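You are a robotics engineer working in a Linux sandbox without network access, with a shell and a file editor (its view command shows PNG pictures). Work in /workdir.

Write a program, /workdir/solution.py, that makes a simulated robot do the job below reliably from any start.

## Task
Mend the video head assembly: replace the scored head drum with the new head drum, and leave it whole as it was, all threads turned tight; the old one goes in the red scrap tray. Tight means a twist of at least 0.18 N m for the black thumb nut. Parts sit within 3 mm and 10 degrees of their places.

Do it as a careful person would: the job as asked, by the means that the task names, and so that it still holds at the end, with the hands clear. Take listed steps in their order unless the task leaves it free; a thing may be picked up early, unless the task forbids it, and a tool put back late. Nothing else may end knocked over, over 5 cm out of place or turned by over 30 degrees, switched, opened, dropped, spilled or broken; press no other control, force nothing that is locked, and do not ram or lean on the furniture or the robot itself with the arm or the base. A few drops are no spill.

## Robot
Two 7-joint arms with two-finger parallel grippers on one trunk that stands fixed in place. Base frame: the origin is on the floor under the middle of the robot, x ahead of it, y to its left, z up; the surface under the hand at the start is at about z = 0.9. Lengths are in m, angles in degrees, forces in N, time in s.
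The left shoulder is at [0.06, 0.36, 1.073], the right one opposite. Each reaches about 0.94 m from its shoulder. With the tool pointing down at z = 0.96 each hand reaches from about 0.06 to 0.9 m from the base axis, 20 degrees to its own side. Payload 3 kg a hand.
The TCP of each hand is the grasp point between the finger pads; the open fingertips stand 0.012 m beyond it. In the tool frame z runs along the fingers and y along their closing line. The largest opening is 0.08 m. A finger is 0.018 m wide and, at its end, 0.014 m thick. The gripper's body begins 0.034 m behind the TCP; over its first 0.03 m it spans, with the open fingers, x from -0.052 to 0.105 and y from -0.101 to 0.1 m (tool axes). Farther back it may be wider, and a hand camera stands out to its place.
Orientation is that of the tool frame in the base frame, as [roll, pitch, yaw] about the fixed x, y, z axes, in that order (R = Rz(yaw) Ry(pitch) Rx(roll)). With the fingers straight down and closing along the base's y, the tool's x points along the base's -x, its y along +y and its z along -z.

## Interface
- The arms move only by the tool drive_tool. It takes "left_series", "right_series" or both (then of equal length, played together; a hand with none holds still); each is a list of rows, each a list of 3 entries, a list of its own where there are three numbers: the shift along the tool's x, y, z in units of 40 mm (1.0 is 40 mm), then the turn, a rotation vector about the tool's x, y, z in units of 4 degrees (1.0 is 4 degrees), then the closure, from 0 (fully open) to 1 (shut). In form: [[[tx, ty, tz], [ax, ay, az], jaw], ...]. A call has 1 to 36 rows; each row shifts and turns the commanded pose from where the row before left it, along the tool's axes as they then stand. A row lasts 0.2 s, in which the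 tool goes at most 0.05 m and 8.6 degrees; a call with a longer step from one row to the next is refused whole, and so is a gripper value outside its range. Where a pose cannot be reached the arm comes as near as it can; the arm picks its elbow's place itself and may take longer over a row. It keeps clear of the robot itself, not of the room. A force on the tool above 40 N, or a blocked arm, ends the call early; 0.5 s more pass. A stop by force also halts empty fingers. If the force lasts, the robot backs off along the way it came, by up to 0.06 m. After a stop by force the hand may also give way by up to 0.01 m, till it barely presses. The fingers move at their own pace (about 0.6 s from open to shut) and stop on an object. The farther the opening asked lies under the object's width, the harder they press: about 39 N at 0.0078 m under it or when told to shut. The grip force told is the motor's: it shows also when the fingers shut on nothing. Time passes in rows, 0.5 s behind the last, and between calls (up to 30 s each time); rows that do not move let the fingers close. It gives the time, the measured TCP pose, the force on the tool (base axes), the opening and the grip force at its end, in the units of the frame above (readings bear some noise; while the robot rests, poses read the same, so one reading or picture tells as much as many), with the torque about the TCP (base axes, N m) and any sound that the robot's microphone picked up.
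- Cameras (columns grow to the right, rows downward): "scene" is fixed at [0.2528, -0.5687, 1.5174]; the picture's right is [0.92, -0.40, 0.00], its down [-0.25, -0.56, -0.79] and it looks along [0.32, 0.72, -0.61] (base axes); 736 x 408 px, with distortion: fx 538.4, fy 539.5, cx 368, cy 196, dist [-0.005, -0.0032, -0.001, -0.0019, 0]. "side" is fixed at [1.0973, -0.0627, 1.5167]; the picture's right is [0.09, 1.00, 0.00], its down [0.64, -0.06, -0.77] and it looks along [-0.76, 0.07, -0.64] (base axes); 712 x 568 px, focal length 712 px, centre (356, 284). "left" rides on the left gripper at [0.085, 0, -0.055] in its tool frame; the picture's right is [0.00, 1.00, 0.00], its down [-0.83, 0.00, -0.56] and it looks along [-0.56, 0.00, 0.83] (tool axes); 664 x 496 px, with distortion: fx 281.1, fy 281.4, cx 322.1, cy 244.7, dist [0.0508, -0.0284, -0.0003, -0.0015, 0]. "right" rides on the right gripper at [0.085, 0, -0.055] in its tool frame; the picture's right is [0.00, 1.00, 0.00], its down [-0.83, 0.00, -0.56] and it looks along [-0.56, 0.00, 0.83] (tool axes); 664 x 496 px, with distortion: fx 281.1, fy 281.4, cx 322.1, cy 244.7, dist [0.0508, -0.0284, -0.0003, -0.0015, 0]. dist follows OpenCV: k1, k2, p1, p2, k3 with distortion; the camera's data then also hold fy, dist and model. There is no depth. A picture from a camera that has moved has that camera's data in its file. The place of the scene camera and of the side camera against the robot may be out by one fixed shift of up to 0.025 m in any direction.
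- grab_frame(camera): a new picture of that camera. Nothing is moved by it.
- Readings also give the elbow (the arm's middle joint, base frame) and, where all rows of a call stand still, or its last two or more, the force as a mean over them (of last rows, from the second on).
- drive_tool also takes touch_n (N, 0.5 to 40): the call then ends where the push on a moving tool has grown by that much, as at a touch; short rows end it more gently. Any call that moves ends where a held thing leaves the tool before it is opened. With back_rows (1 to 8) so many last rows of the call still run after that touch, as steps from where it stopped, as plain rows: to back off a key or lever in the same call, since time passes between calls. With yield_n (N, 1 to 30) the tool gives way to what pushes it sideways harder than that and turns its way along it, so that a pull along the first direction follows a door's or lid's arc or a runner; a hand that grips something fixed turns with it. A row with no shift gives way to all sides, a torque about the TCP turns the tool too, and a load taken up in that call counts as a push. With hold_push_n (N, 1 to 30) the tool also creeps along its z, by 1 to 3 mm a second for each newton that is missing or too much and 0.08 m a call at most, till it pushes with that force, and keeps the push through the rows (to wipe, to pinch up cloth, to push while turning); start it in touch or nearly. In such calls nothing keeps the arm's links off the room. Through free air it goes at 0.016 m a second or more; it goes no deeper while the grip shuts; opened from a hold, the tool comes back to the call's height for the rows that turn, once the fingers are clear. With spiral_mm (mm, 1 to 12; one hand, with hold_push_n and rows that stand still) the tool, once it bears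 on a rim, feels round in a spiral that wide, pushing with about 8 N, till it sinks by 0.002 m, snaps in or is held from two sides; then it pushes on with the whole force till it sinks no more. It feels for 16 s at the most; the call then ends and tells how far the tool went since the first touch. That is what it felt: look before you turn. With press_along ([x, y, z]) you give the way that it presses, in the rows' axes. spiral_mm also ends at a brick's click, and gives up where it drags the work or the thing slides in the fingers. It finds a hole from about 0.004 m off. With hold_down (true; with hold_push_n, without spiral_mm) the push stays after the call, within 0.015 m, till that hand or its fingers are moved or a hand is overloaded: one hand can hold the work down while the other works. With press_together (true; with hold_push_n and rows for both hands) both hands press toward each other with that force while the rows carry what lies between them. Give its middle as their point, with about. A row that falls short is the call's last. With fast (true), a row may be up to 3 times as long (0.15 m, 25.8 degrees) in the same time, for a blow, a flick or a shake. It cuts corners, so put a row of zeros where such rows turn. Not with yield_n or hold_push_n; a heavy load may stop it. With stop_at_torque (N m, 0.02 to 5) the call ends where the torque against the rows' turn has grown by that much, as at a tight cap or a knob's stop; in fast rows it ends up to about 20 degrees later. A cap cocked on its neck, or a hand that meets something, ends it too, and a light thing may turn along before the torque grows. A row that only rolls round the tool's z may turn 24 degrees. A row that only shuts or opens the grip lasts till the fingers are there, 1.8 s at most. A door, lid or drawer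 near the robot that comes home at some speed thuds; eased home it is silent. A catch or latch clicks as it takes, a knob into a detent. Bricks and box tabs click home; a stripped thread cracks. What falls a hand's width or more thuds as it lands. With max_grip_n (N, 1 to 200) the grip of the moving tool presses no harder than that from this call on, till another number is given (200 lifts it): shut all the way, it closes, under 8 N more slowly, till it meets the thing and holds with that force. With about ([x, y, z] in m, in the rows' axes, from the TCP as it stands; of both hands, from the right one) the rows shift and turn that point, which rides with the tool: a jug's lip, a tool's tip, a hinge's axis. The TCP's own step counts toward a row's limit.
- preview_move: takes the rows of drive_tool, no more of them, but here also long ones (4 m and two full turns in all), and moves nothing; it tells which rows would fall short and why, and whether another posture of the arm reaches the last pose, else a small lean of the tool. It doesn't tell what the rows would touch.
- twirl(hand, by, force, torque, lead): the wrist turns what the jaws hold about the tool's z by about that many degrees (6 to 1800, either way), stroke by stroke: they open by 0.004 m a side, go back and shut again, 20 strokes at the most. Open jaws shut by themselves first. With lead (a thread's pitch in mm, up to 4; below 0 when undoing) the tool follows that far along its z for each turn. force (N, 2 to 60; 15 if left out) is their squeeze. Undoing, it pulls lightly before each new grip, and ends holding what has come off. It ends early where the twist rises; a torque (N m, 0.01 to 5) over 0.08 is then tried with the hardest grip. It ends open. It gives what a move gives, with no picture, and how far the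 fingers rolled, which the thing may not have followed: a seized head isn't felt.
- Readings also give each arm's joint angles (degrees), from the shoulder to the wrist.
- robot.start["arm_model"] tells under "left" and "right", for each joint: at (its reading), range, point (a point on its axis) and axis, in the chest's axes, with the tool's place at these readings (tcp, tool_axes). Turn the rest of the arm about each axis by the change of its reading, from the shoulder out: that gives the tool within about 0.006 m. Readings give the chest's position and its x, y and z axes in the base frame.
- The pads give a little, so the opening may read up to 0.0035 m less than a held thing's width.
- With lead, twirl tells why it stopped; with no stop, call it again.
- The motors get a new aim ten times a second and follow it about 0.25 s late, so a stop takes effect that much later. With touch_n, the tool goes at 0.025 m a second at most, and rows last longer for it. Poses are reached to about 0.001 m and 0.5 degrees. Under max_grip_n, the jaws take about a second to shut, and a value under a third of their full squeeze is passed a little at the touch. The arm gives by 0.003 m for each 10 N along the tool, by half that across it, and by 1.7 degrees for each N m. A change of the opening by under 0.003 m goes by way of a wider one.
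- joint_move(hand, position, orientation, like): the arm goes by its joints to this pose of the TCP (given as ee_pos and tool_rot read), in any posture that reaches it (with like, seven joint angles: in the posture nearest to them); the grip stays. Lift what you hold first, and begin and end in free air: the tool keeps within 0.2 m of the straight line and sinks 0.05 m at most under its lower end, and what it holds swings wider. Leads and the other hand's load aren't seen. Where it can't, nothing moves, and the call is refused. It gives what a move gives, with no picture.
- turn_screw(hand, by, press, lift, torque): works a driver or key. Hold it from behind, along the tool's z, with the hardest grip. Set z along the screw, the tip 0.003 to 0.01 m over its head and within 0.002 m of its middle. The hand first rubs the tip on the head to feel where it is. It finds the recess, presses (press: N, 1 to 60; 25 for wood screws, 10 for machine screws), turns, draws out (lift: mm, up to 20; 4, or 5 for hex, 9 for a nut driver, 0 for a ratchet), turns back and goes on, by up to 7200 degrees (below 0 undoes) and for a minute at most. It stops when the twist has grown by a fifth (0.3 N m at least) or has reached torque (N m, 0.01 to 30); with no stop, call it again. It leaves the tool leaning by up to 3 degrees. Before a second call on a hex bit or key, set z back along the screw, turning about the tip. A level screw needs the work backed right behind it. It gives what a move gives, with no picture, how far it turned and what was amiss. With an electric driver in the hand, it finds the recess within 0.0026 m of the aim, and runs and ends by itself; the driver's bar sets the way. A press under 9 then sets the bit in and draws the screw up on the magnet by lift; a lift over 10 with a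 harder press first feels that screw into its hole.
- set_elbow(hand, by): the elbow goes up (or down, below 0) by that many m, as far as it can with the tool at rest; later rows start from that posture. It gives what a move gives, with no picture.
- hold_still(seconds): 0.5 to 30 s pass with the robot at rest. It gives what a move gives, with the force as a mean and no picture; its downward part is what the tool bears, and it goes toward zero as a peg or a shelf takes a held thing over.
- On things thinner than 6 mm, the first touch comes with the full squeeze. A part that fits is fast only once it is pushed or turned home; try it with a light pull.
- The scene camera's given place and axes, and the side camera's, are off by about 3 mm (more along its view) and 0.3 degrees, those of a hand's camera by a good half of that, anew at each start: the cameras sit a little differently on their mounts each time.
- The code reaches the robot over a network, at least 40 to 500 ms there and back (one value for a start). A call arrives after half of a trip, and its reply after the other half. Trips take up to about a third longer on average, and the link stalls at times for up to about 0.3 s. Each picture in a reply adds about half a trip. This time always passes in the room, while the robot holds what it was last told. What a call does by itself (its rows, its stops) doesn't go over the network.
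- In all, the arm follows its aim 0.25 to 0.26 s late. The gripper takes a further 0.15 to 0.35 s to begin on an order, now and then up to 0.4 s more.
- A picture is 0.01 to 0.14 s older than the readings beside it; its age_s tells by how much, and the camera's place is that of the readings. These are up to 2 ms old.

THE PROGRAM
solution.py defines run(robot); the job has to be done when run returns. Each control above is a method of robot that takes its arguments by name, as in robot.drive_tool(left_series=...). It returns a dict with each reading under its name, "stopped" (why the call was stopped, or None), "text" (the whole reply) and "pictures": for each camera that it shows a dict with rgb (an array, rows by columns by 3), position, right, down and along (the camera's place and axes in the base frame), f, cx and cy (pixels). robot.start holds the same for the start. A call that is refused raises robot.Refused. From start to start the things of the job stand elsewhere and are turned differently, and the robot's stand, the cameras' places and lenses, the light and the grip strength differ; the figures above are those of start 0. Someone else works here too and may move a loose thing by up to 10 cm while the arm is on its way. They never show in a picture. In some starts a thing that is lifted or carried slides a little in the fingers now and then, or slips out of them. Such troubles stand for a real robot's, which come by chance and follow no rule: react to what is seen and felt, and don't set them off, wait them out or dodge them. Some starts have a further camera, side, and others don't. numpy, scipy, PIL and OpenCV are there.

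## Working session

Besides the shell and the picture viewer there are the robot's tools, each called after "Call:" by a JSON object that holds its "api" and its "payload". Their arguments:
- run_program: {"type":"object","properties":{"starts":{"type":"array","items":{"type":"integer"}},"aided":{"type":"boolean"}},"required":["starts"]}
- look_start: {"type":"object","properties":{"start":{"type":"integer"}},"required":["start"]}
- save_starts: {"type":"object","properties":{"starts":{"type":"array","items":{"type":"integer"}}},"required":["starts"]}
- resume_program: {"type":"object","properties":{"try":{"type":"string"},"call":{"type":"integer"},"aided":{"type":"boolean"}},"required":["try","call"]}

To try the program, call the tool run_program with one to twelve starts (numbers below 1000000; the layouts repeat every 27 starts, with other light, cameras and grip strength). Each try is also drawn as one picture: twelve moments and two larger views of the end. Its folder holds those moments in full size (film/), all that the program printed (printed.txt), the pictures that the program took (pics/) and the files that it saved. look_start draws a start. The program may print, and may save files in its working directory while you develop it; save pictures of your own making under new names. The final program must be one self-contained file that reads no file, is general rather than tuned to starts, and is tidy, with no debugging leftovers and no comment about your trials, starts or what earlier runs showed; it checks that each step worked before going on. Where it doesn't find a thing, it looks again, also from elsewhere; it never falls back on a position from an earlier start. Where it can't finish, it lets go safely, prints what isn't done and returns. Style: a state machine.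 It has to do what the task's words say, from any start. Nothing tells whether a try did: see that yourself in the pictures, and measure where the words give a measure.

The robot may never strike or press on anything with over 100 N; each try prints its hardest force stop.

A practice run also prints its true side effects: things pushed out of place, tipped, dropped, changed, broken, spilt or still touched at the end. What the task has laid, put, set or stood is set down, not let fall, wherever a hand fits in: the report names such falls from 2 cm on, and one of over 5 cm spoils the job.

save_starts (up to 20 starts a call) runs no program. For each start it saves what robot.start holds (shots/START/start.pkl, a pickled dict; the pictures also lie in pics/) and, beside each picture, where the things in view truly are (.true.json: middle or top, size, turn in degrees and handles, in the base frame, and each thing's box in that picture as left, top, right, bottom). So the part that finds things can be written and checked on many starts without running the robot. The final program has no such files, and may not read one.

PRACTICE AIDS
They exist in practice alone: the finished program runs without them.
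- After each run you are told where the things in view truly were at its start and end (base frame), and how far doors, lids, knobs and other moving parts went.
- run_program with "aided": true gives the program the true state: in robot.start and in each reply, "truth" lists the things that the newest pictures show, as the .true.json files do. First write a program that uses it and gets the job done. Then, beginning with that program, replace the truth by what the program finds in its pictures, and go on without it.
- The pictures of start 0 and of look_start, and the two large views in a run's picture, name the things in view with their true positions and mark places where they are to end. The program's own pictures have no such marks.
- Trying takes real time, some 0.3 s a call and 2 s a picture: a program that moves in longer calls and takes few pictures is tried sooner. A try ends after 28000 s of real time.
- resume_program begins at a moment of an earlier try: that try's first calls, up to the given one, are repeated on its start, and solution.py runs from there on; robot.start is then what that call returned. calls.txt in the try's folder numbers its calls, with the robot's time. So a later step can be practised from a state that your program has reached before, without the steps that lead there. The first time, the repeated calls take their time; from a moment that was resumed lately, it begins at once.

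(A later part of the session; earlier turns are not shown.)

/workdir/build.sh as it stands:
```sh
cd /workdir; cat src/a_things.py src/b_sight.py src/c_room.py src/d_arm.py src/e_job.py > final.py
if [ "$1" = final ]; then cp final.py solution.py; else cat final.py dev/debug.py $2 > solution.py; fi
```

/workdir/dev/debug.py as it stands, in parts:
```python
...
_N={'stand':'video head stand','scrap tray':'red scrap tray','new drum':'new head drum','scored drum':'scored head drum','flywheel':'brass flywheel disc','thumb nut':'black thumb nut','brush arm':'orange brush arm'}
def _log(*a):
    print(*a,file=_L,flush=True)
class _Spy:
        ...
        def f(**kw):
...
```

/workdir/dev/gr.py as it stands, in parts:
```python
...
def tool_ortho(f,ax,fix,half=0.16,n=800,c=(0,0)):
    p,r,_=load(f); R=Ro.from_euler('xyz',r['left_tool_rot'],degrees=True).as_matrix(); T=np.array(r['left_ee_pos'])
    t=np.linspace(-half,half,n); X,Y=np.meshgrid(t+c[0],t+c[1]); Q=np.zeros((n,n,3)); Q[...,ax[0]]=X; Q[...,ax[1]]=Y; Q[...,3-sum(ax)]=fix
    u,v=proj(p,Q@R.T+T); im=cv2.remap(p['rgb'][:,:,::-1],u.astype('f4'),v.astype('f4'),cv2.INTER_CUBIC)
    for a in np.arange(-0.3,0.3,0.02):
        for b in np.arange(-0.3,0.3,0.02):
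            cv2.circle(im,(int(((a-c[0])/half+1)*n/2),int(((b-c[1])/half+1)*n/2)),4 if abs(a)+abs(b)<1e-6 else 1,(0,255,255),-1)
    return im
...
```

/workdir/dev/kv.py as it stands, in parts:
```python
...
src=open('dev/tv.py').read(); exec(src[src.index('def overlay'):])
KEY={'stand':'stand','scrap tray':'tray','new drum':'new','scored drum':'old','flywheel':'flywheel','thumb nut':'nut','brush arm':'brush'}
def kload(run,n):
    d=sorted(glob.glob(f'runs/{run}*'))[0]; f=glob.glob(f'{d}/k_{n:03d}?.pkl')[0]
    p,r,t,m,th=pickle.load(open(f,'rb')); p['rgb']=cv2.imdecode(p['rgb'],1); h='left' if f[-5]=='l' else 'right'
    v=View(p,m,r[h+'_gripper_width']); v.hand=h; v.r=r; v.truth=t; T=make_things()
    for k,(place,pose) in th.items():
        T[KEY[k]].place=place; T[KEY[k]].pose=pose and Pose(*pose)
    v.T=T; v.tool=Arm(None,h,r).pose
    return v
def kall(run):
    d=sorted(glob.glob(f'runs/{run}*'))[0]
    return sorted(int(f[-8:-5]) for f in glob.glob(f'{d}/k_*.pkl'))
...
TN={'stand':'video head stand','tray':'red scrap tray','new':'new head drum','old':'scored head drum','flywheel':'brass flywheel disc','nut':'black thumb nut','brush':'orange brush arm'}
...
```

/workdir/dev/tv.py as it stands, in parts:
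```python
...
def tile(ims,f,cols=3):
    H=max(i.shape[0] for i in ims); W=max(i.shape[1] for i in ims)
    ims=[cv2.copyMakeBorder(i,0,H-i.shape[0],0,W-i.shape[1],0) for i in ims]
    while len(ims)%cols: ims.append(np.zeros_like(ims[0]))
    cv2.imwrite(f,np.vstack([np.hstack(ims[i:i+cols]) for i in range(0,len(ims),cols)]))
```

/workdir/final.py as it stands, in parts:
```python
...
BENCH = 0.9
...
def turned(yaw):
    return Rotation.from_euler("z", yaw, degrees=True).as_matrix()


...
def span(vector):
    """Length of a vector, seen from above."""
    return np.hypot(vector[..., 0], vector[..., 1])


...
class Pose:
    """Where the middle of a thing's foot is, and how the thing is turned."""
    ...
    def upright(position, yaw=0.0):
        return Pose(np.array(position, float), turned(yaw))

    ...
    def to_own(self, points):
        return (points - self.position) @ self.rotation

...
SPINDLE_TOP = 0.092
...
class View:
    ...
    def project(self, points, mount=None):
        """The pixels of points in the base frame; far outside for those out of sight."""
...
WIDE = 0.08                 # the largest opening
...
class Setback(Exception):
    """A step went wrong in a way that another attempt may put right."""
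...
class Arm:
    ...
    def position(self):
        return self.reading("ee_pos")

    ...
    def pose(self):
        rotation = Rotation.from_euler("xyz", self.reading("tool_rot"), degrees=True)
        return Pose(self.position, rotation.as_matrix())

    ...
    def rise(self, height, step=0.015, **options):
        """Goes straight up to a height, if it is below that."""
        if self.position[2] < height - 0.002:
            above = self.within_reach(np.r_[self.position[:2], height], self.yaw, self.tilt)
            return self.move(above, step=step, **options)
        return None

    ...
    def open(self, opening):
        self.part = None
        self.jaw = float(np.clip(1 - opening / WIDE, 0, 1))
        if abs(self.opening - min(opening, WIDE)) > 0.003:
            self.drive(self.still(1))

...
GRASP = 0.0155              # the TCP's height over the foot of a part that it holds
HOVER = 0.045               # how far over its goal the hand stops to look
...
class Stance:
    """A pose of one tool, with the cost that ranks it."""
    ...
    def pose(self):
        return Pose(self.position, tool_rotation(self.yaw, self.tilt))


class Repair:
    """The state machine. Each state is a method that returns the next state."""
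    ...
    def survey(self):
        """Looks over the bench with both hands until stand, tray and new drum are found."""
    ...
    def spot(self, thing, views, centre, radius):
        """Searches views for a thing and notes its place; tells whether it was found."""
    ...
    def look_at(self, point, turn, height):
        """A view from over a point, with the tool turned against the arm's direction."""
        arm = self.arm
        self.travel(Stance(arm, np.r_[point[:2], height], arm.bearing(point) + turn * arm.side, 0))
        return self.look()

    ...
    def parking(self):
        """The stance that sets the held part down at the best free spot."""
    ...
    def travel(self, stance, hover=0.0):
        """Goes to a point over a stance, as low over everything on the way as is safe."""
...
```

View /workdir/v/a.png

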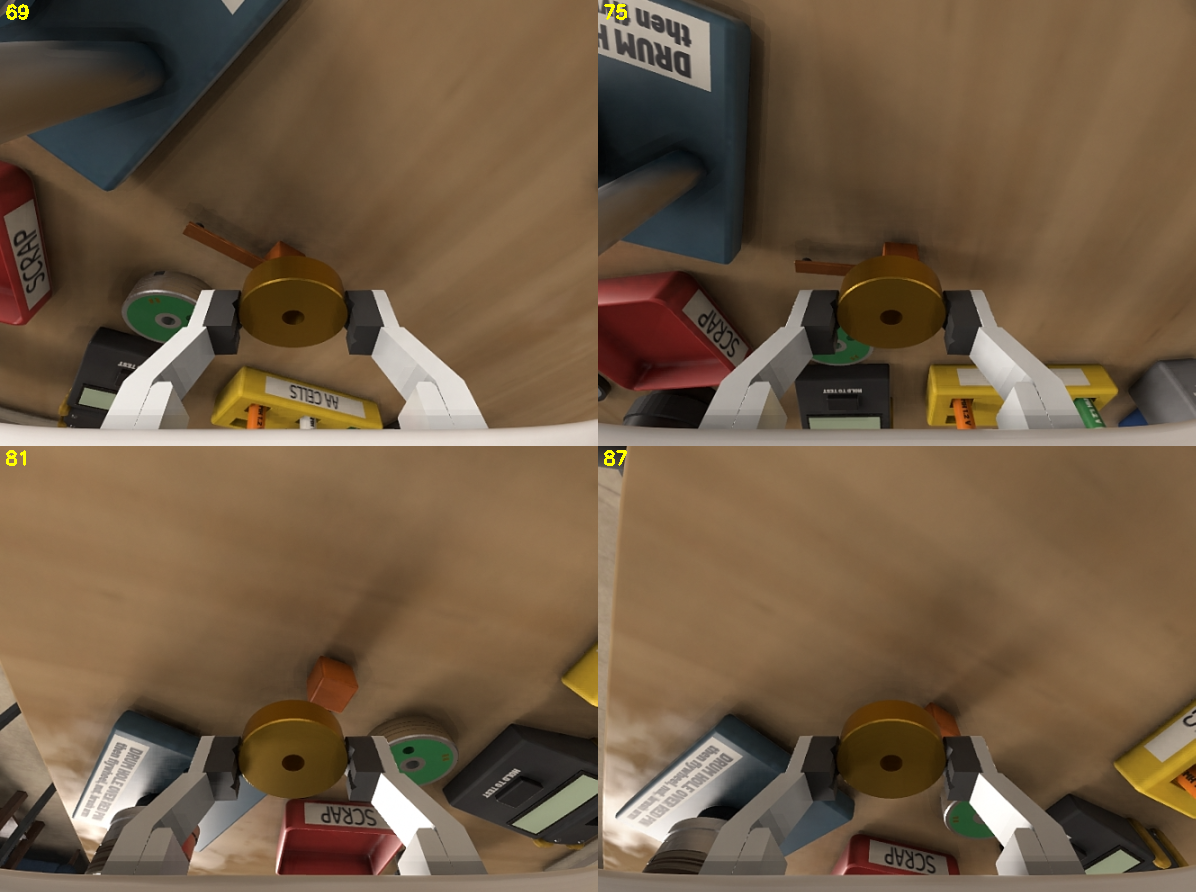

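```bash
cd /workdir && python3 - <<'E'
exec(open('dev/kv.py').read())
v=kload('020_start26',175)
for x in v.truth:
    if x['name'] in TN.values(): print(x)
E
cat > dev/x_drop.py <<'E'

# drop experiment
def run(robot):
    j=_S['job']=Repair(_Spy(robot)); j.survey()
    rng=np.random.default_rng(int(abs(robot.start['left_ee_pos'][0])*1e6))
    def truth(t):
        for x in j.robot.truth or []:
            if x['name']==_N[t.name] and 'centre' in x and 'tilt' in x: return x
    def retry(f):
        for _ in range(4):
            try: return f()
            except Setback as e:
                _log('  retry',e)
                if j.part.place=='lost': raise
        raise Setback('no')
    for part,trials in ((j.brush,6),(j.nut,6),(j.flywheel,4),(j.old,3),(j.new,3)):
        j.steps=[(part,'bench')]; j.shunned=[]
        try:
            for trial in range(trials):
                retry(j.take_off if part.place=='stand' else j.pick_up)
                arm=j.arm; spot=j.parking()
                seat=j.seat(part).position; top=BENCH+SPINDLE_TOP+GRASP+0.012
                if trial or part is j.new:
                    j.travel(Stance(arm,np.r_[seat[:2],top],spot.yaw,0))
                way=spot.position-seat; way[2]=0; way/=span(way)
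                d=rng.uniform(0.03,0.13) if rng.random()>0.12 else 0
                drive=arm.drive; 
                def cut(rows,**o):
                    if len(rows)>3 and arm.part:
                        p=arm.position.copy(); R=arm.pose.rotation; out=[]; n=0
                        for r in rows:
                            p=p+R@np.array(r[0])*0.04; R=R@Rotation.from_rotvec(np.array(r[1])*4,degrees=True).as_matrix()
                            if span(p-seat)>d-0.025: n+=1
                            out.append([r[0],r[1],1-(part.width+0.02)/0.08 if n else 1.0])
                            if n>4: break
                        arm.part=None; arm.jaw=out[-1][2]
                        return drive(out,**o)
                    return drive(rows,**o)
                if d==0: arm.open(part.width+0.02)
                else:
                    arm.drive=cut; move=arm.move; 
                    try:
                        arm.rise(top+0.004)
                        arm.move=lambda *a,**k: None
                        j.travel(spot,HOVER)
                    finally: arm.drive=drive; arm.move=move
                    arm.open(part.width+0.02)
                part.place='lost'; last=seat+way*d; arm.open(WIDE)
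                j.look_at(last,0,1.06); x=truth(part)
                if x is None: j.look_at(last,0,1.2); x=truth(part)
                if x is None: print('DROP',part.name,f'd={d*1000:.0f} unseen'); break
                own=j.stand.pose.to_own(np.array(x['centre']))*1000
                h=(x['centre'][2]-BENCH)*1000; plain=x['tilt']<4 and h<part.height*500+1.5
                print('DROP',part.name,f"d={d*1000:.0f} at={own} tilt={x['tilt']} moved={span(np.array(x['centre'])-last)*1000:.0f} n={_S['n']}",'' if plain else 'ODD')
                c={'brush arm':[0.0235,0,0.01],'thumb nut':[0,0,0.007]}.get(part.name,[0,0,part.height/2])
                part.pose=Pose.upright(x['centre']-turned(x['yaw'])@c,x['yaw']); part.place='bench'
                if not plain:
                    for turn in (-90,90): j.look_at(last,turn,1.06)
                    j.look_at(np.array(x['centre']),0,1.04)
                    if span(part.pose.position-seat)<0.004 and x['tilt']<4: part.place='stand'; part.pose=j.seat(part); continue
                    break
                part.pose.position[2]=BENCH
        except (Setback,Unfinished) as e:
            print('stop',part.name,e)
            if j.arm.part: j.arm.open(WIDE)
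            if part.place=='stand': break
            part.place='lost'
E
sh build.sh debug dev/x_drop.py && python3 -c "import solution"; rm -f log.txt
```

```text
{'name': 'video head stand', 'centre': [0.568, -0.086, 0.946], 'size': [0.13, 0.11, 0.092], 'yaw': -83.0, 'tilt': 0, 'foot_top_z': [0.9, 0.992]}
{'name': 'new head drum', 'centre': [0.569, -0.089, 0.958], 'size': [0.054, 0.054, 0.016], 'yaw': -83.0, 'tilt': 0, 'foot_top_z': [0.95, 0.966]}
{'name': 'brass flywheel disc', 'centre': [0.569, -0.089, 0.972], 'size': [0.041, 0.041, 0.012], 'yaw': -172.0, 'tilt': 0, 'foot_top_z': [0.966, 0.978]}
{'name': 'black thumb nut', 'centre': [0.636, -0.006, 0.907], 'size': [0.025, 0.025, 0.014], 'yaw': 64.0, 'tilt': 180, 'foot_top_z': [0.9, 0.914]}
{'name': 'orange brush arm', 'centre': [0.645, 0.041, 0.91], 'size': [0.067, 0.02, 0.02], 'yaw': -69.0, 'tilt': 0, 'foot_top_z': [0.9, 0.92]}
{'name': 'scored head drum', 'centre': [0.713, -0.264, 0.912], 'size': [0.054, 0.054, 0.016], 'yaw': 133.0, 'tilt': 0, 'foot_top_z': [0.904, 0.92]}
{'name': 'red scrap tray', 'top': [0.713, -0.262, 0.904], 'size': [0.092, 0.092], 'yaw': -92.0}
{'name': 'red scrap tray', 'centre': [0.713, -0.262, 0.912], 'size': [0.1, 0.1, 0.024], 'yaw': -92.0, 'tilt': 0, 'foot_top_z': [0.9, 0.924]}
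```

Call:
{"api": "run_program", "payload": {"starts": [11,12,13,14,15,16,17,18,19,20], "aided": true}}

```text
start 11: the program ran to its end; ended at 475 s after 139 calls; force stops 0; side effects: vd nut on the floor; vd worn was dropped, not set down; picture: runs/021_start11/film.png
truly, at the start (base frame, m): video head stand middle [0.741, 0.029, 0.946], turned -91.0 degrees; new head drum middle [0.65, 0.165, 0.908], turned -130.0 degrees; brass flywheel disc middle [0.741, 0.026, 0.972], turned -91.0 degrees; black thumb nut middle [0.741, 0.026, 0.985], turned -91.0 degrees; orange brush arm middle [0.742, 0.054, 0.991], turned -91.0 degrees; scored head drum middle [0.741, 0.026, 0.958], turned -91.0 degrees; red scrap tray top [0.723, -0.15, 0.904], turned -107.0 degrees; red scrap tray middle [0.723, -0.15, 0.912], turned -107.0 degrees; lens cloth middle [0.673, -0.322, 0.9]; cleaning sponge middle [0.88, -0.25, 0.914], turned -90.0 degrees; polarising filter middle [0.87, -0.13, 0.903], turned 0.0 degrees; rechargeable cell middle [0.863, 0.24, 0.93], turned -90.0 degrees; rechargeable cell middle [0.863, 0.29, 0.93], turned -90.0 degrees; lens cap middle [0.9, -0.02, 0.984], turned 0.0 degrees; rechargeable cell middle [0.863, 0.34, 0.93], turned -90.0 degrees; cell tester test key middle [0.867, 0.14, 0.921], slid to -0.0 (shut 0.0, open 0.002)
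truly, at the end (base frame, m): video head stand middle [0.741, 0.029, 0.946], turned -91.0 degrees; new head drum middle [0.739, 0.053, 1.0], turned -131.0 degrees; brass flywheel disc middle [0.657, 0.116, 0.906], turned 120.0 degrees; black thumb nut middle [0.736, -0.325, 0.013], turned -49.0 degrees; orange brush arm middle [0.664, -0.024, 0.91], turned -88.0 degrees; scored head drum middle [0.717, 0.13, 0.908], turned 146.0 degrees; red scrap tray top [0.723, -0.15, 0.904], turned -107.0 degrees; lens cap middle [0.9, -0.02, 0.984], turned 0.0 degrees; cell tester test key middle [0.867, 0.14, 0.921], slid to -0.0 (shut 0.0, open 0.002); camera lens middle [0.9, -0.02, 0.937], turned 0.0 degrees; cell tester middle [0.9, 0.14, 0.918], turned -90.0 degrees; red scrap tray middle [0.723, -0.15, 0.912], turned -107.0 degrees; rechargeable cell middle [0.863, 0.24, 0.93], turned -90.0 degrees; polarising filter middle [0.87, -0.13, 0.903], turned 0.0 degrees; rechargeable cell middle [0.863, 0.29, 0.93], turned -90.0 degrees; cell block middle [0.88, 0.29, 0.912], turned -90.0 degrees
truly, parts that move: cell tester test key slides from 0 (shut) to 2 (open) mm: -0 at the start, -0 to -0 on the way, -0 at the end; parcel scale tare button slides from 0 (shut) to 2 (open) mm: -0 at the start, -0 to -0 on the way, -0 at the end; tape drawer slides from 0 (shut) to 360 (open) mm: 0 at the start, 0 to 0 on the way, 0 at the end
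DROP brush arm d=54 at=[ 50.3 -76.   10. ] tilt=90 moved=74 n=26 ODD
DROP thumb nut d=79 at=[ 286.   -56.5 -887. ] tilt=90 moved=368 n=53 ODD
DROP flywheel d=75 at=[ -60.3 -120.6    6. ] tilt=0 moved=113 n=72 
DROP flywheel d=60 at=[-89.8 -85.1   6. ] tilt=180 moved=84 n=89 ODD
DROP scored drum d=71 at=[-104.4  -25.3    8. ] tilt=180 moved=38 n=110 ODD
DROP new drum d=36 at=[-27.7  -2.1 100. ] tilt=0 moved=9 n=133 ODD

start 12: the program ran to its end; ended at 600 s after 125 calls; force stops 0; side effects: none; picture: runs/021_start12/film.png
truly, at the start (base frame, m): video head stand middle [0.674, 0.109, 0.946], turned -85.0 degrees; new head drum middle [0.687, -0.026, 0.908], turned -23.0 degrees; brass flywheel disc middle [0.674, 0.106, 0.972], turned -85.0 degrees; black thumb nut middle [0.674, 0.106, 0.985], turned -85.0 degrees; orange brush arm middle [0.671, 0.135, 0.991], turned -85.0 degrees; scored head drum middle [0.674, 0.106, 0.958], turned -85.0 degrees; red scrap tray top [0.791, -0.147, 0.904], turned -100.0 degrees; lens cloth middle [0.723, -0.322, 0.9]; red scrap tray middle [0.791, -0.147, 0.912], turned -100.0 degrees; rechargeable cell middle [0.913, 0.29, 0.93], turned -90.0 degrees; rechargeable cell middle [0.913, 0.24, 0.93], turned -90.0 degrees; rechargeable cell middle [0.913, 0.34, 0.93], turned -90.0 degrees
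truly, at the end (base frame, m): 
truly, parts that move: cell tester test key slides from 0 (shut) to 2 (open) mm: -0 at the start, -0 to -0 on the way, -0 at the end; media drawer slides from 0 (shut) to 360 (open) mm: 0 at the start, 0 to 0 on the way, 0 at the end
DROP brush arm d=60 at=[-126.2   35.2   10. ] tilt=180 moved=32 n=26 ODD
DROP thumb nut d=91 at=[-46.7 105.9   7. ] tilt=180 moved=68 n=60 ODD
DROP flywheel d=66 at=[-38.7  75.3  15. ] tilt=153 moved=48 n=79 ODD
DROP scored drum d=94 unseen
DROP new drum d=0 unseen

start 13: the program ran to its end; ended at 522 s after 188 calls; force stops 0; side effects: vd worn was dropped, not set down; picture: runs/021_start13/film.png
truly, at the start (base frame, m): video head stand middle [0.59, 0.081, 0.946], turned -81.0 degrees; new head drum middle [0.713, 0.225, 0.908], turned -96.0 degrees; brass flywheel disc middle [0.591, 0.078, 0.972], turned -81.0 degrees; black thumb nut middle [0.591, 0.078, 0.985], turned -81.0 degrees; orange brush arm middle [0.587, 0.106, 0.991], turned -81.0 degrees; scored head drum middle [0.591, 0.078, 0.958], turned -81.0 degrees; red scrap tray top [0.654, -0.107, 0.904], turned -26.0 degrees; red scrap tray middle [0.654, -0.107, 0.912], turned -26.0 degrees; lens cloth middle [0.623, -0.322, 0.9]; lens cap middle [0.85, -0.02, 0.984], turned 0.0 degrees; polarising filter middle [0.82, -0.13, 0.903], turned 0.0 degrees; camera lens middle [0.85, -0.02, 0.937], turned 0.0 degrees; cleaning sponge middle [0.83, -0.25, 0.914], turned -90.0 degrees; rechargeable cell middle [0.813, 0.24, 0.93], turned -90.0 degrees; rechargeable cell middle [0.813, 0.29, 0.93], turned -90.0 degrees
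truly, at the end (base frame, m): video head stand middle [0.59, 0.081, 0.946], turned -82.0 degrees; new head drum middle [0.677, 0.17, 0.915], turned -46.0 degrees; brass flywheel disc middle [0.922, -0.173, 0.921], turned 132.0 degrees; black thumb nut middle [0.648, 0.182, 0.907], turned 107.0 degrees; orange brush arm middle [0.535, 0.223, 0.91], turned 1.0 degrees; scored head drum middle [-0.009, 0.177, 0.054], turned 5.0 degrees; red scrap tray top [0.654, -0.107, 0.904], turned -26.0 degrees; cell tester test key middle [0.817, 0.14, 0.921], slid to -0.0 (shut 0.0, open 0.002); rechargeable cell middle [0.813, 0.24, 0.93], turned -90.0 degrees; rechargeable cell middle [0.813, 0.29, 0.93], turned -90.0 degrees; cell tester middle [0.85, 0.14, 0.918], turned -90.0 degrees; cell block middle [0.83, 0.29, 0.912], turned -90.0 degrees; rechargeable cell middle [0.847, 0.29, 0.93], turned -90.0 degrees; rechargeable cell middle [0.813, 0.34, 0.93], turned -90.0 degrees; lens cap middle [0.85, -0.02, 0.984], turned 0.0 degrees; rechargeable cell middle [0.847, 0.34, 0.93], turned -90.0 degrees
truly, parts that move: cell tester test key slides from 0 (shut) to 2 (open) mm: -0 at the start, -0 to -0 on the way, -0 at the end; media drawer slides from 0 (shut) to 360 (open) mm: 0 at the start, 0 to 0 on the way, 0 at the end; tape drawer slides from 0 (shut) to 360 (open) mm: 0 at the start, 0 to 0 on the way, 0 at the end
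DROP brush arm d=0 at=[-29.2  -1.4  93. ] tilt=0 moved=23 n=24 ODD
DROP brush arm d=64 at=[-145.   -37.8   10. ] tilt=90 moved=58 n=48 ODD
DROP thumb nut d=61 at=[-142.2   12.5    7. ] tilt=0 moved=84 n=74 
DROP thumb nut d=100 at=[-128.4   23.5    7. ] tilt=0 moved=32 n=94 
DROP thumb nut d=103 at=[-100.7   26.4    7. ] tilt=0 moved=2 n=109 
DROP thumb nut d=38 at=[-95.   71.1   7. ] tilt=180 moved=84 n=130 ODD
stop flywheel the flywheel slipped out of the fingers
DROP scored drum d=59 at=[-186.7 -579.5 -846. ] tilt=0 moved=609 n=157 
stop scored drum the scored drum is not where it was
DROP new drum d=58 at=[-79.8  98.1  15. ] tilt=163 moved=76 n=182 ODD

start 14: the program ran to its end; ended at 478 s after 179 calls; force stops 0; side effects: vd weight on the floor; vd worn was dropped, not set down; picture: runs/021_start14/film.png
truly, at the start (base frame, m): video head stand middle [0.734, -0.098, 0.946], turned -87.0 degrees; new head drum middle [0.785, 0.076, 0.908], turned -122.0 degrees; brass flywheel disc middle [0.734, -0.101, 0.972], turned -87.0 degrees; black thumb nut middle [0.734, -0.101, 0.985], turned -87.0 degrees; orange brush arm middle [0.732, -0.072, 0.991], turned -87.0 degrees; scored head drum middle [0.734, -0.101, 0.958], turned -87.0 degrees; red scrap tray top [0.758, -0.259, 0.904], turned -83.0 degrees; red scrap tray middle [0.758, -0.259, 0.912], turned -83.0 degrees; lens cloth middle [0.723, -0.422, 0.9]
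truly, at the end (base frame, m): video head stand middle [0.733, -0.098, 0.946], turned -87.0 degrees; new head drum middle [0.648, -0.015, 0.921], turned -126.0 degrees; brass flywheel disc middle [0.031, 0.347, 0.021], turned 131.0 degrees; black thumb nut middle [0.665, 0.024, 0.907], turned -34.0 degrees; orange brush arm middle [0.61, -0.075, 0.91], turned 176.0 degrees; scored head drum middle [0.691, -0.002, 0.913], turned -84.0 degrees; red scrap tray top [0.758, -0.259, 0.904], turned -83.0 degrees; red scrap tray middle [0.758, -0.259, 0.912], turned -83.0 degrees; cell tester test key middle [0.917, 0.04, 0.921], slid to -0.0 (shut 0.0, open 0.002); lens cap middle [0.95, -0.12, 0.984], turned 0.0 degrees; rechargeable cell middle [0.913, 0.14, 0.93], turned -90.0 degrees; camera lens middle [0.95, -0.12, 0.937], turned 0.0 degrees; cell tester middle [0.95, 0.04, 0.918], turned -90.0 degrees; rechargeable cell middle [0.913, 0.19, 0.93], turned -90.0 degrees; media drawer middle [0.779, 0.18, 0.775], slid to 0.0 (shut 0.0, open 0.36); lens cloth middle [0.723, -0.422, 0.9]
truly, parts that move: media drawer slides from 0 (shut) to 360 (open) mm: 0 at the start, 0 to 0 on the way, 0 at the end; cell tester test key slides from 0 (shut) to 2 (open) mm: -0 at the start, -0 to -0 on the way, -0 at the end
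DROP brush arm d=44 at=[ -32.4 -122.    10. ] tilt=180 moved=119 n=25 ODD
DROP thumb nut d=106 at=[-91.2 -30.6   7. ] tilt=0 moved=10 n=51 
DROP thumb nut d=36 at=[-126.   -59.6    7. ] tilt=180 moved=104 n=69 ODD
DROP flywheel d=0 at=[ 0.2 -0.6 72. ] tilt=0 moved=1 n=90 ODD
DROP flywheel d=43 at=[-470.7 -662.8 -879. ] tilt=90 moved=777 n=114 ODD
DROP scored drum d=115 at=[-101.3  -36.6   13. ] tilt=12 moved=8 n=139 ODD
DROP new drum d=55 at=[-90.3 -80.5  21. ] tilt=148 moved=73 n=173 ODD

start 15: the program ran to its end; ended at 444 s after 141 calls; force stops 0; side effects: vd worn was dropped, not set down; picture: runs/021_start15/film.png
truly, at the start (base frame, m): video head stand middle [0.754, 0.045, 0.946], turned -78.0 degrees; new head drum middle [0.782, 0.201, 0.908], turned 120.0 degrees; brass flywheel disc middle [0.754, 0.042, 0.972], turned -78.0 degrees; black thumb nut middle [0.754, 0.042, 0.985], turned -78.0 degrees; orange brush arm middle [0.749, 0.07, 0.991], turned -78.0 degrees; scored head drum middle [0.754, 0.042, 0.958], turned -78.0 degrees; red scrap tray top [0.742, -0.122, 0.904], turned -58.0 degrees; red scrap tray middle [0.742, -0.122, 0.912], turned -58.0 degrees; lens cloth middle [0.723, -0.322, 0.9]; cleaning sponge middle [0.93, -0.25, 0.914], turned -90.0 degrees; polarising filter middle [0.92, -0.13, 0.903], turned 0.0 degrees; lens cap middle [0.95, -0.02, 0.984], turned 0.0 degrees
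truly, at the end (base frame, m): video head stand middle [0.754, 0.045, 0.946], turned -79.0 degrees; new head drum middle [0.764, 0.129, 0.919], turned 120.0 degrees; brass flywheel disc middle [0.709, 0.11, 0.919], turned -73.0 degrees; black thumb nut middle [0.728, 0.079, 0.925], turned -99.0 degrees; orange brush arm middle [0.846, 0.133, 0.933], turned -99.0 degrees; scored head drum middle [0.726, 0.189, 0.908], turned 33.0 degrees; red scrap tray top [0.742, -0.122, 0.904], turned -58.0 degrees; cell tester test key middle [0.917, 0.14, 0.921], slid to -0.0 (shut 0.0, open 0.002); rechargeable cell middle [0.913, 0.24, 0.93], turned -90.0 degrees; cell tester middle [0.95, 0.14, 0.918], turned -90.0 degrees; rechargeable cell middle [0.913, 0.29, 0.93], turned -90.0 degrees; lens cap middle [0.95, -0.02, 0.984], turned 0.0 degrees; camera lens middle [0.95, -0.02, 0.937], turned 0.0 degrees; cell block middle [0.93, 0.29, 0.912], turned -90.0 degrees; rechargeable cell middle [0.947, 0.29, 0.93], turned -90.0 degrees; rechargeable cell middle [0.913, 0.34, 0.93], turned -90.0 degrees
truly, parts that move: cell tester test key slides from 0 (shut) to 2 (open) mm: -0 at the start, -0 to -0 on the way, -0 at the end; media drawer slides from 0 (shut) to 360 (open) mm: 0 at the start, 0 to 0 on the way, 0 at the end
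DROP brush arm d=128 at=[-129.6  -49.5   10. ] tilt=0 moved=38 n=28 
DROP brush arm d=79 at=[-72.4 107.4  33. ] tilt=90 moved=151 n=47 ODD
DROP thumb nut d=58 at=[-46.8 -18.6  25. ] tilt=180 moved=8 n=72 ODD
DROP flywheel d=85 at=[-76.9 -30.2  19. ] tilt=45 moved=5 n=91 ODD
DROP scored drum d=91 at=[-150.8    1.     8. ] tilt=180 moved=64 n=111 ODD
DROP new drum d=115 at=[-84.5  26.6  19. ] tilt=26 moved=26 n=135 ODD

start 16: the program ran to its end; ended at 426 s after 136 calls; force stops 0; side effects: vd weight on the floor; picture: runs/021_start16/film.png
truly, at the start (base frame, m): video head stand middle [0.591, 0.023, 0.946], turned -103.0 degrees; new head drum middle [0.741, -0.006, 0.908], turned -169.0 degrees; brass flywheel disc middle [0.59, 0.02, 0.972], turned -103.0 degrees; black thumb nut middle [0.59, 0.02, 0.985], turned -103.0 degrees; orange brush arm middle [0.597, 0.048, 0.991], turned -103.0 degrees; scored head drum middle [0.59, 0.02, 0.958], turned -103.0 degrees; red scrap tray top [0.695, -0.135, 0.904], turned -98.0 degrees; lens cloth middle [0.623, -0.322, 0.9]; rechargeable cell middle [0.813, 0.24, 0.93], turned -90.0 degrees; rechargeable cell middle [0.813, 0.29, 0.93], turned -90.0 degrees; rechargeable cell middle [0.813, 0.34, 0.93], turned -90.0 degrees; rechargeable cell middle [0.847, 0.29, 0.93], turned -90.0 degrees; cell tester test key middle [0.817, 0.14, 0.921], slid to -0.0 (shut 0.0, open 0.002); cell block middle [0.83, 0.29, 0.912], turned -90.0 degrees; rechargeable cell middle [0.847, 0.34, 0.93], turned -90.0 degrees; red scrap tray middle [0.695, -0.135, 0.912], turned -98.0 degrees
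truly, at the end (base frame, m): video head stand middle [0.591, 0.023, 0.946], turned -103.0 degrees; new head drum middle [0.784, 0.092, 0.928], turned -87.0 degrees; brass flywheel disc middle [0.14, 0.202, 0.02], turned 143.0 degrees; black thumb nut middle [0.987, 0.084, 0.913], turned -1.0 degrees; orange brush arm middle [0.569, 0.082, 0.914], turned -103.0 degrees; scored head drum middle [0.6, 0.03, 0.978], turned -11.0 degrees; red scrap tray top [0.695, -0.135, 0.904], turned -98.0 degrees; cell tester test key middle [0.817, 0.14, 0.921], slid to -0.0 (shut 0.0, open 0.002); lens cap middle [0.85, -0.02, 0.984], turned 0.0 degrees; cell tester middle [0.85, 0.14, 0.918], turned -90.0 degrees; camera lens middle [0.85, -0.02, 0.937], turned 0.0 degrees; rechargeable cell middle [0.813, 0.24, 0.93], turned -90.0 degrees; rechargeable cell middle [0.813, 0.29, 0.93], turned -90.0 degrees; rechargeable cell middle [0.847, 0.29, 0.93], turned -90.0 degrees; cell block middle [0.83, 0.29, 0.912], turned -90.0 degrees; label printer print key middle [1.024, 0.065, 0.953], slid to -0.0 (shut 0.0, open 0.002)
truly, parts that move: cell tester test key slides from 0 (shut) to 2 (open) mm: -0 at the start, -0 to -0 on the way, -0 at the end; media drawer slides from 0 (shut) to 360 (open) mm: 0 at the start, 0 to 0 on the way, 0 at the end; label printer power switch turns from -7 (shut) to 7 (open) degrees: -7 at the start, -7 to -7 on the way, -7 at the end; label printer print key slides from 0 (shut) to 2 (open) mm: -0 at the start, -0 to -0 on the way, -0 at the end
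DROP brush arm d=92 at=[-56.2 -34.3  14. ] tilt=7 moved=78 n=29 ODD
DROP thumb nut d=128 at=[-128.7    5.7    7. ] tilt=0 moved=1 n=51 
DROP thumb nut d=43 at=[-35.4   1.   76. ] tilt=117 moved=8 n=68 ODD
DROP flywheel d=34 at=[-24.1  -0.4  86. ] tilt=52 moved=10 n=87 ODD
DROP scored drum d=43 at=[-12.5  -3.7  78. ] tilt=90 moved=31 n=109 ODD
DROP new drum d=58 at=[-113.8  173.4   28. ] tilt=90 moved=176 n=130 ODD

start 17: the program ran to its end; ended at 537 s after 218 calls; force stops 1, the hardest at 40 N; side effects: vd worn was dropped, not set down; picture: runs/021_start17/film.png
truly, at the start (base frame, m): video head stand middle [0.75, -0.036, 0.946], turned -102.0 degrees; new head drum middle [0.723, 0.133, 0.908], turned 171.0 degrees; brass flywheel disc middle [0.749, -0.039, 0.972], turned -102.0 degrees; black thumb nut middle [0.749, -0.039, 0.985], turned -102.0 degrees; orange brush arm middle [0.755, -0.011, 0.991], turned -102.0 degrees; scored head drum middle [0.749, -0.039, 0.958], turned -102.0 degrees; red scrap tray top [0.658, -0.213, 0.904], turned -99.0 degrees; red scrap tray middle [0.658, -0.213, 0.912], turned -99.0 degrees; lens cloth middle [0.673, -0.372, 0.9]; cleaning sponge middle [0.88, -0.3, 0.914], turned -90.0 degrees; polarising filter middle [0.87, -0.18, 0.903], turned 0.0 degrees; lens cap middle [0.9, -0.07, 0.984], turned 0.0 degrees; camera lens middle [0.9, -0.07, 0.937], turned 0.0 degrees; rechargeable cell middle [0.863, 0.29, 0.93], turned -90.0 degrees; rechargeable cell middle [0.863, 0.24, 0.93], turned -90.0 degrees; rechargeable cell middle [0.863, 0.19, 0.93], turned -90.0 degrees
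truly, at the end (base frame, m): video head stand middle [0.75, -0.036, 0.946], turned -102.0 degrees; new head drum middle [0.689, 0.062, 0.919], turned 169.0 degrees; brass flywheel disc middle [0.641, 0.019, 0.92], turned -95.0 degrees; black thumb nut middle [0.672, 0.0, 0.907], turned 85.0 degrees; orange brush arm middle [0.66, 0.014, 0.91], turned -117.0 degrees; scored head drum middle [0.715, -0.004, 0.942], turned -109.0 degrees; red scrap tray top [0.658, -0.213, 0.904], turned -99.0 degrees; cell tester test key middle [0.867, 0.09, 0.921], slid to -0.0 (shut 0.0, open 0.002); rechargeable cell middle [0.863, 0.19, 0.93], turned -90.0 degrees; cell tester middle [0.9, 0.09, 0.918], turned -90.0 degrees; lens cap middle [0.9, -0.07, 0.984], turned 0.0 degrees; camera lens middle [0.9, -0.07, 0.937], turned 0.0 degrees; rechargeable cell middle [0.863, 0.24, 0.93], turned -90.0 degrees; cell block middle [0.88, 0.24, 0.912], turned -90.0 degrees; rechargeable cell middle [0.897, 0.24, 0.93], turned -90.0 degrees; rechargeable cell middle [0.863, 0.29, 0.93], turned -90.0 degrees
truly, parts that move: cell tester test key slides from 0 (shut) to 2 (open) mm: -0 at the start, -0 to -0 on the way, -0 at the end; media drawer slides from 0 (shut) to 360 (open) mm: 0 at the start, 0 to 0 on the way, 0 at the end
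DROP brush arm d=89 at=[-30.8 -84.7  10. ] tilt=0 moved=26 n=26 
stop brush arm no
DROP thumb nut d=129 at=[ -47.9 -117.7    7. ] tilt=0 moved=2 n=86 
DROP thumb nut d=126 at=[ -43.  -111.6    7. ] tilt=0 moved=7 n=103 
DROP thumb nut d=73 at=[-23.4 -53.5  25. ] tilt=0 moved=14 n=124 ODD
DROP flywheel d=123 at=[ -34.3 -117.2   21. ] tilt=90 moved=23 n=146 ODD
DROP scored drum d=80 at=[-98.5 -53.5   8. ] tilt=0 moved=51 n=165 
DROP scored drum d=51 at=[-27.8 -39.9  42. ] tilt=42 moved=3 n=187 ODD
DROP new drum d=121 at=[-87.2 -78.8  19. ] tilt=24 moved=15 n=212 ODD

start 18: the program ran to its end; ended at 391 s after 125 calls; force stops 0; side effects: vd drum on the floor; vd arm on the floor; vd worn was dropped, not set down; picture: runs/021_start18/film.png
truly, at the start (base frame, m): video head stand middle [0.647, -0.02, 0.946], turned -74.0 degrees; new head drum middle [0.79, 0.127, 0.908], turned -15.0 degrees; brass flywheel disc middle [0.648, -0.023, 0.972], turned -74.0 degrees; black thumb nut middle [0.648, -0.023, 0.985], turned -74.0 degrees; orange brush arm middle [0.64, 0.004, 0.991], turned -74.0 degrees; scored head drum middle [0.648, -0.023, 0.958], turned -74.0 degrees; red scrap tray top [0.788, -0.043, 0.904], turned -175.0 degrees; lens cloth middle [0.673, -0.372, 0.9]
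truly, at the end (base frame, m): video head stand middle [0.647, -0.02, 0.946], turned -74.0 degrees; new head drum middle [0.071, -3.366, 0.028], turned -47.0 degrees; brass flywheel disc middle [0.626, 0.086, 0.906], turned 76.0 degrees; black thumb nut middle [0.664, 0.018, 0.925], turned 113.0 degrees; orange brush arm middle [0.38, 0.053, 0.01], turned -149.0 degrees; scored head drum middle [0.62, -0.109, 0.92], turned -73.0 degrees; red scrap tray top [0.788, -0.043, 0.904], turned -175.0 degrees; lens cloth middle [0.673, -0.372, 0.9]; tape drawer middle [0.729, -0.4, 0.775], slid to 0.0 (shut 0.0, open 0.36)
truly, parts that move: cell tester test key slides from 0 (shut) to 2 (open) mm: -0 at the start, -0 to -0 on the way, -0 at the end; media drawer slides from 0 (shut) to 360 (open) mm: 0 at the start, 0 to 0 on the way, 0 at the end; tape drawer slides from 0 (shut) to 360 (open) mm: 0 at the start, 0 to 0 on the way, 0 at the end
DROP brush arm d=118 at=[-147.4 -236.8 -890. ] tilt=90 moved=254 n=25 ODD
DROP thumb nut d=63 at=[-35.1  26.3  25. ] tilt=180 moved=34 n=51 ODD
DROP flywheel d=72 at=[-111.     8.4    6. ] tilt=180 moved=40 n=70 ODD
DROP scored drum d=95 at=[ 74.8 -50.9  20. ] tilt=29 moved=7 n=90 ODD
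DROP new drum d=56 at=[1494.8 -818.6 -872. ] tilt=90 moved=1753 n=115 ODD

start 19: the program ran to its end; ended at 499 s after 175 calls; force stops 0; side effects: none; picture: runs/021_start19/film.png
truly, at the start (base frame, m): video head stand middle [0.653, -0.065, 0.946], turned -71.0 degrees; new head drum middle [0.72, 0.171, 0.908], turned 103.0 degrees; brass flywheel disc middle [0.654, -0.068, 0.972], turned -71.0 degrees; black thumb nut middle [0.654, -0.068, 0.985], turned -71.0 degrees; orange brush arm middle [0.645, -0.041, 0.991], turned -71.0 degrees; scored head drum middle [0.654, -0.068, 0.958], turned -71.0 degrees; red scrap tray top [0.758, -0.246, 0.904], turned -95.0 degrees; lens cloth middle [0.673, -0.422, 0.9]; red scrap tray middle [0.758, -0.246, 0.912], turned -95.0 degrees; cleaning sponge middle [0.88, -0.35, 0.914], turned -90.0 degrees; polarising filter middle [0.87, -0.23, 0.903], turned 0.0 degrees
truly, at the end (base frame, m): video head stand middle [0.653, -0.065, 0.946], turned -71.0 degrees; new head drum middle [0.605, 0.053, 0.908], turned -74.0 degrees; brass flywheel disc middle [0.702, 0.014, 0.916], turned -85.0 degrees; black thumb nut middle [0.636, 0.018, 0.907], turned -107.0 degrees; orange brush arm middle [0.646, 0.071, 0.91], turned -77.0 degrees; scored head drum middle [0.646, -0.046, 1.0], turned -67.0 degrees; red scrap tray top [0.758, -0.246, 0.904], turned -95.0 degrees; cell tester test key middle [0.867, 0.04, 0.921], slid to -0.0 (shut 0.0, open 0.002); rechargeable cell middle [0.863, 0.14, 0.93], turned -90.0 degrees; rechargeable cell middle [0.863, 0.19, 0.93], turned -90.0 degrees; media drawer middle [0.729, 0.18, 0.775], slid to 0.0 (shut 0.0, open 0.36); lens cloth middle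 [0.673, -0.422, 0.9]; cell tester middle [0.9, 0.04, 0.918], turned -90.0 degrees; cell block middle [0.88, 0.19, 0.912], turned -90.0 degrees; rechargeable cell middle [0.863, 0.24, 0.93], turned -90.0 degrees; rechargeable cell middle [0.897, 0.19, 0.93], turned -90.0 degrees
truly, parts that move: cell tester test key slides from 0 (shut) to 2 (open) mm: -0 at the start, -0 to -0 on the way, -0 at the end; media drawer slides from 0 (shut) to 360 (open) mm: 0 at the start, 0 to 0 on the way, 0 at the end
DROP brush arm d=0 at=[-28.6   0.3  93. ] tilt=0 moved=23 n=28 ODD
DROP brush arm d=83 at=[-108.8   15.5   10. ] tilt=0 moved=25 n=50 
DROP brush arm d=44 at=[-134.4   36.7   10. ] tilt=90 moved=49 n=66 ODD
DROP thumb nut d=82 at=[-87.7  10.    7. ] tilt=180 moved=8 n=89 ODD
DROP flywheel d=59 at=[-31.8   1.   84. ] tilt=42 moved=27 n=107 ODD
DROP scored drum d=0 at=[-0.3  0.1 58. ] tilt=0 moved=0 n=125 ODD
DROP scored drum d=38 at=[-23.6  -0.7 100. ] tilt=0 moved=15 n=144 ODD
DROP new drum d=70 at=[-130.5   -8.4    8. ] tilt=180 moved=62 n=169 ODD

start 20: the program ran to its end; ended at 473 s after 191 calls; force stops 0; side effects: none; picture: runs/021_start20/film.png
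truly, at the start (base frame, m): video head stand middle [0.671, 0.015, 0.946], turned -89.0 degrees; new head drum middle [0.715, 0.178, 0.908], turned -91.0 degrees; brass flywheel disc middle [0.671, 0.012, 0.972], turned -89.0 degrees; black thumb nut middle [0.671, 0.012, 0.985], turned -89.0 degrees; orange brush arm middle [0.67, 0.041, 0.991], turned -89.0 degrees; scored head drum middle [0.671, 0.012, 0.958], turned -89.0 degrees; red scrap tray top [0.753, -0.135, 0.904], turned -69.0 degrees; lens cloth middle [0.723, -0.322, 0.9]; red scrap tray middle [0.753, -0.135, 0.912], turned -69.0 degrees
truly, at the end (base frame, m): video head stand middle [0.67, 0.015, 0.946], turned -89.0 degrees; new head drum middle [0.718, 0.176, 0.908], turned -90.0 degrees; brass flywheel disc middle [0.663, 0.048, 0.939], turned 1.0 degrees; black thumb nut middle [0.75, 0.09, 0.91], turned -12.0 degrees; orange brush arm middle [0.772, 0.079, 0.909], turned 127.0 degrees; scored head drum middle [0.671, 0.03, 0.984], turned -80.0 degrees; red scrap tray top [0.753, -0.135, 0.904], turned -69.0 degrees; cell tester test key middle [0.917, 0.14, 0.921], slid to -0.0 (shut 0.0, open 0.002); rechargeable cell middle [0.913, 0.24, 0.93], turned -90.0 degrees; media drawer middle [0.779, 0.28, 0.775], slid to 0.0 (shut 0.0, open 0.36); rechargeable cell middle [0.913, 0.29, 0.93], turned -90.0 degrees; cell tester middle [0.95, 0.14, 0.918], turned -90.0 degrees; cell block middle [0.93, 0.29, 0.912], turned -90.0 degrees; rechargeable cell middle [0.913, 0.34, 0.93], turned -90.0 degrees; rechargeable cell middle [0.947, 0.29, 0.93], turned -90.0 degrees; rechargeable cell middle [0.947, 0.34, 0.93], turned -90.0 degrees
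truly, parts that move: cell tester test key slides from 0 (shut) to 2 (open) mm: -0 at the start, -0 to -0 on the way, -0 at the end; media drawer slides from 0 (shut) to 360 (open) mm: 0 at the start, 0 to 0 on the way, 0 at the end
DROP brush arm d=42 at=[-185.1  -44.3   10. ] tilt=0 moved=101 n=26 
DROP brush arm d=72 at=[-124.6  -16.4   10. ] tilt=0 moved=17 n=45 
DROP brush arm d=120 at=[-197.6  -13.1   10. ] tilt=0 moved=29 n=66 
DROP brush arm d=59 at=[-48.   72.3  20. ] tilt=161 moved=95 n=85 ODD
DROP thumb nut d=127 at=[-109.4    2.3    7. ] tilt=0 moved=19 n=107 
DROP thumb nut d=82 at=[-76.7  80.6  10. ] tilt=164 moved=80 n=128 ODD
DROP flywheel d=63 at=[-36.6  -5.4  39. ] tilt=90 moved=27 n=150 ODD
DROP scored drum d=37 at=[-18.9   0.5  84. ] tilt=48 moved=18 n=171 ODD
stop new drum the new drum slipped out of the fingers
```

```bash
cd /workdir && cat > dev/odd.py <<'E'
exec(open('dev/kv.py').read())
import re,json
NAME={'brush arm':'brush','thumb nut':'nut','flywheel':'flywheel','scored drum':'old','new drum':'new'}
def odd_cases(run='021'):
    out=[]
    for d in sorted(glob.glob(f'runs/{run}_*')):
        r=d[5:]; ks=kall(r)
        for l in open(d+'/printed.txt'):
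            m=re.match(r'DROP (.*) d=(\d+) at=\[(.*)\] tilt=(\d+) moved=\d+ n=(\d+) ?(ODD)?',l)
            if m:
                at=np.array(m[3].split(),float); n=int(m[5])
                if at[2]<0: continue
                ns=[k for k in ks if k>=n][:4 if m[6] else 1]
                out.append(dict(run=r,key=NAME[m[1]],at=at,tilt=int(m[4]),ns=ns,odd=bool(m[6])))
    return out
def true_of(v,key):
    for x in v.truth or []:
        if x['name']==TN[key] and 'tilt' in x: return x
E
python3 - <<'E'
exec(open('dev/odd.py').read())
ims=[]
for c in odd_cases():
    if not c['odd'] or c['key'] not in('flywheel','new','old'): continue
    v=kload(c['run'],c['ns'][-1]); x=true_of(v,c['key'])
    if not x: continue
    u=v.project(np.array([x['centre']]))[0].astype(int); im=cv2.copyMakeBorder(v.picture['rgb'][...,::-1],90,90,90,90,0)[u[1]:u[1]+180,u[0]:u[0]+180]
    if im.shape[:2]!=(180,180): continue
    im=cv2.resize(im,None,fx=1.3,fy=1.3); cv2.putText(im,f"{c['run'][-2:]} {c['key']} t{c['tilt']} z{c['at'][2]:.0f}",(3,14),0,0.5,(0,255,255),1); ims.append(im)
tile(ims,'v/a.png',7)
E
```

```text
(no output)
```

View /workdir/v/a.png

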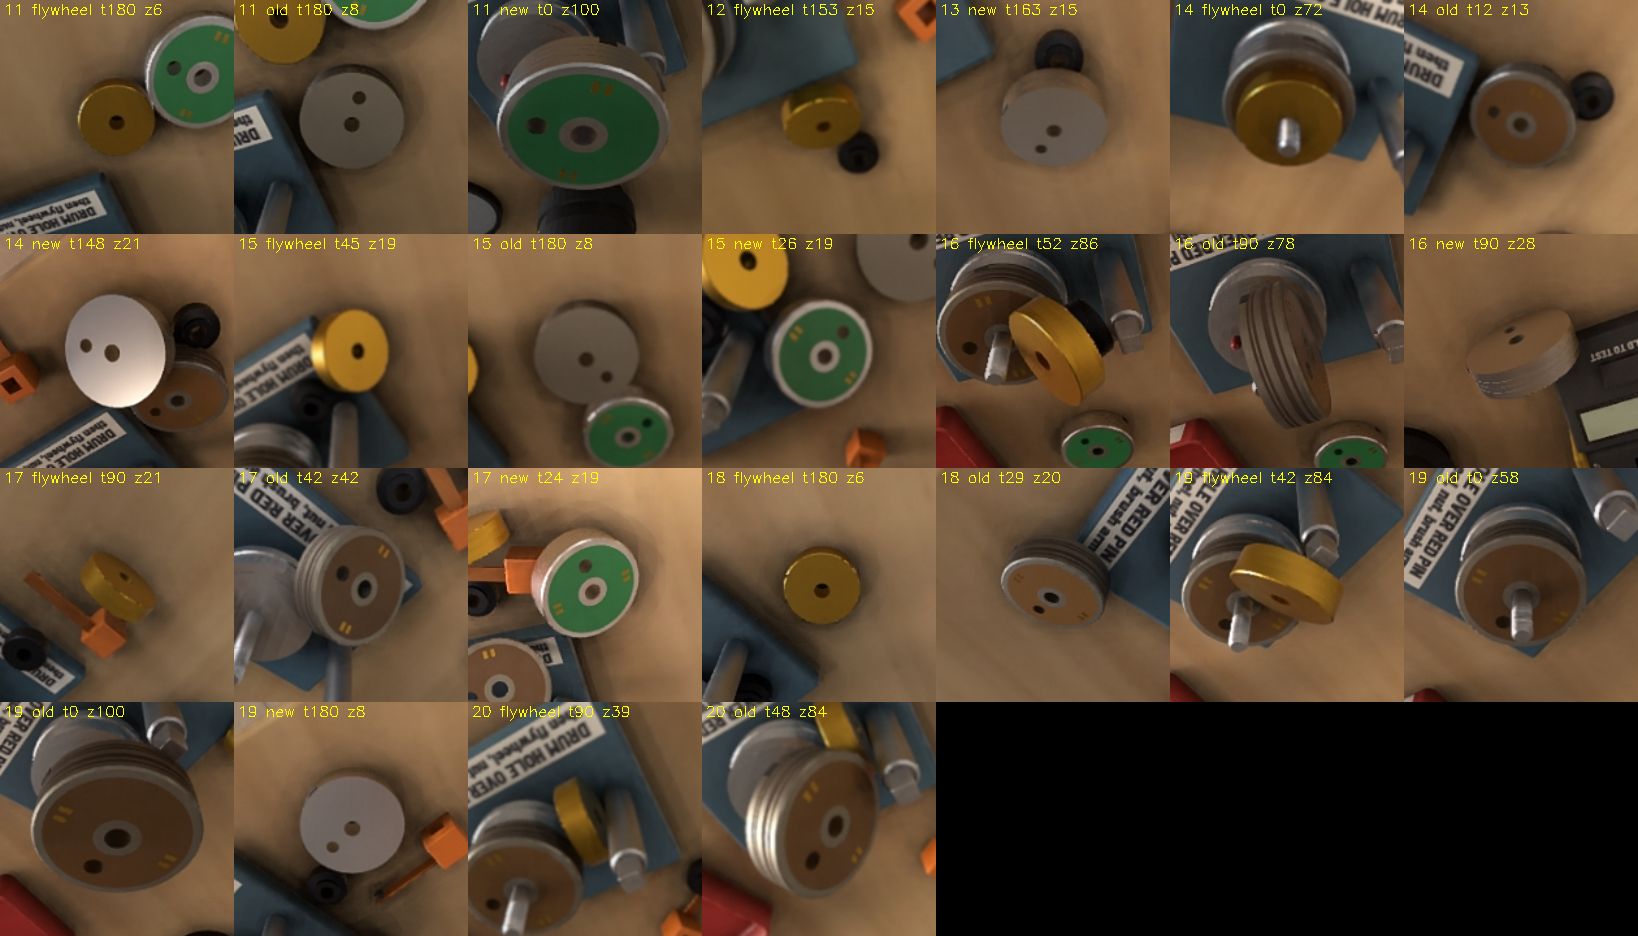

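```bash
cd /workdir && python3 - <<'E'
exec(open('dev/odd.py').read())
ims=[]
for c in odd_cases():
    if c['key'] not in('nut','brush') or (not c['odd'] and len(ims)%4): continue
    v=kload(c['run'],c['ns'][-1]); x=true_of(v,c['key'])
    if not x: continue
    h=40 if c['key']=='nut' else 70
    u=v.project(np.array([x['centre']]))[0].astype(int); im=cv2.copyMakeBorder(v.picture['rgb'][...,::-1],h,h,h,h,0)[u[1]:u[1]+2*h,u[0]:u[0]+2*h]
    if im.shape[:2]!=(2*h,2*h): continue
    im=cv2.resize(np.uint8(255*(im/255.)**0.7),(210,210),interpolation=cv2.INTER_CUBIC); cv2.putText(im,f"{c['run'][-2:]} {c['key']} t{c['tilt']} z{c['at'][2]:.0f}",(3,14),0,0.5,(0,255,255),1); ims.append(im)
tile(ims,'v/a.png',7)
E
```

```text
(no output)
```

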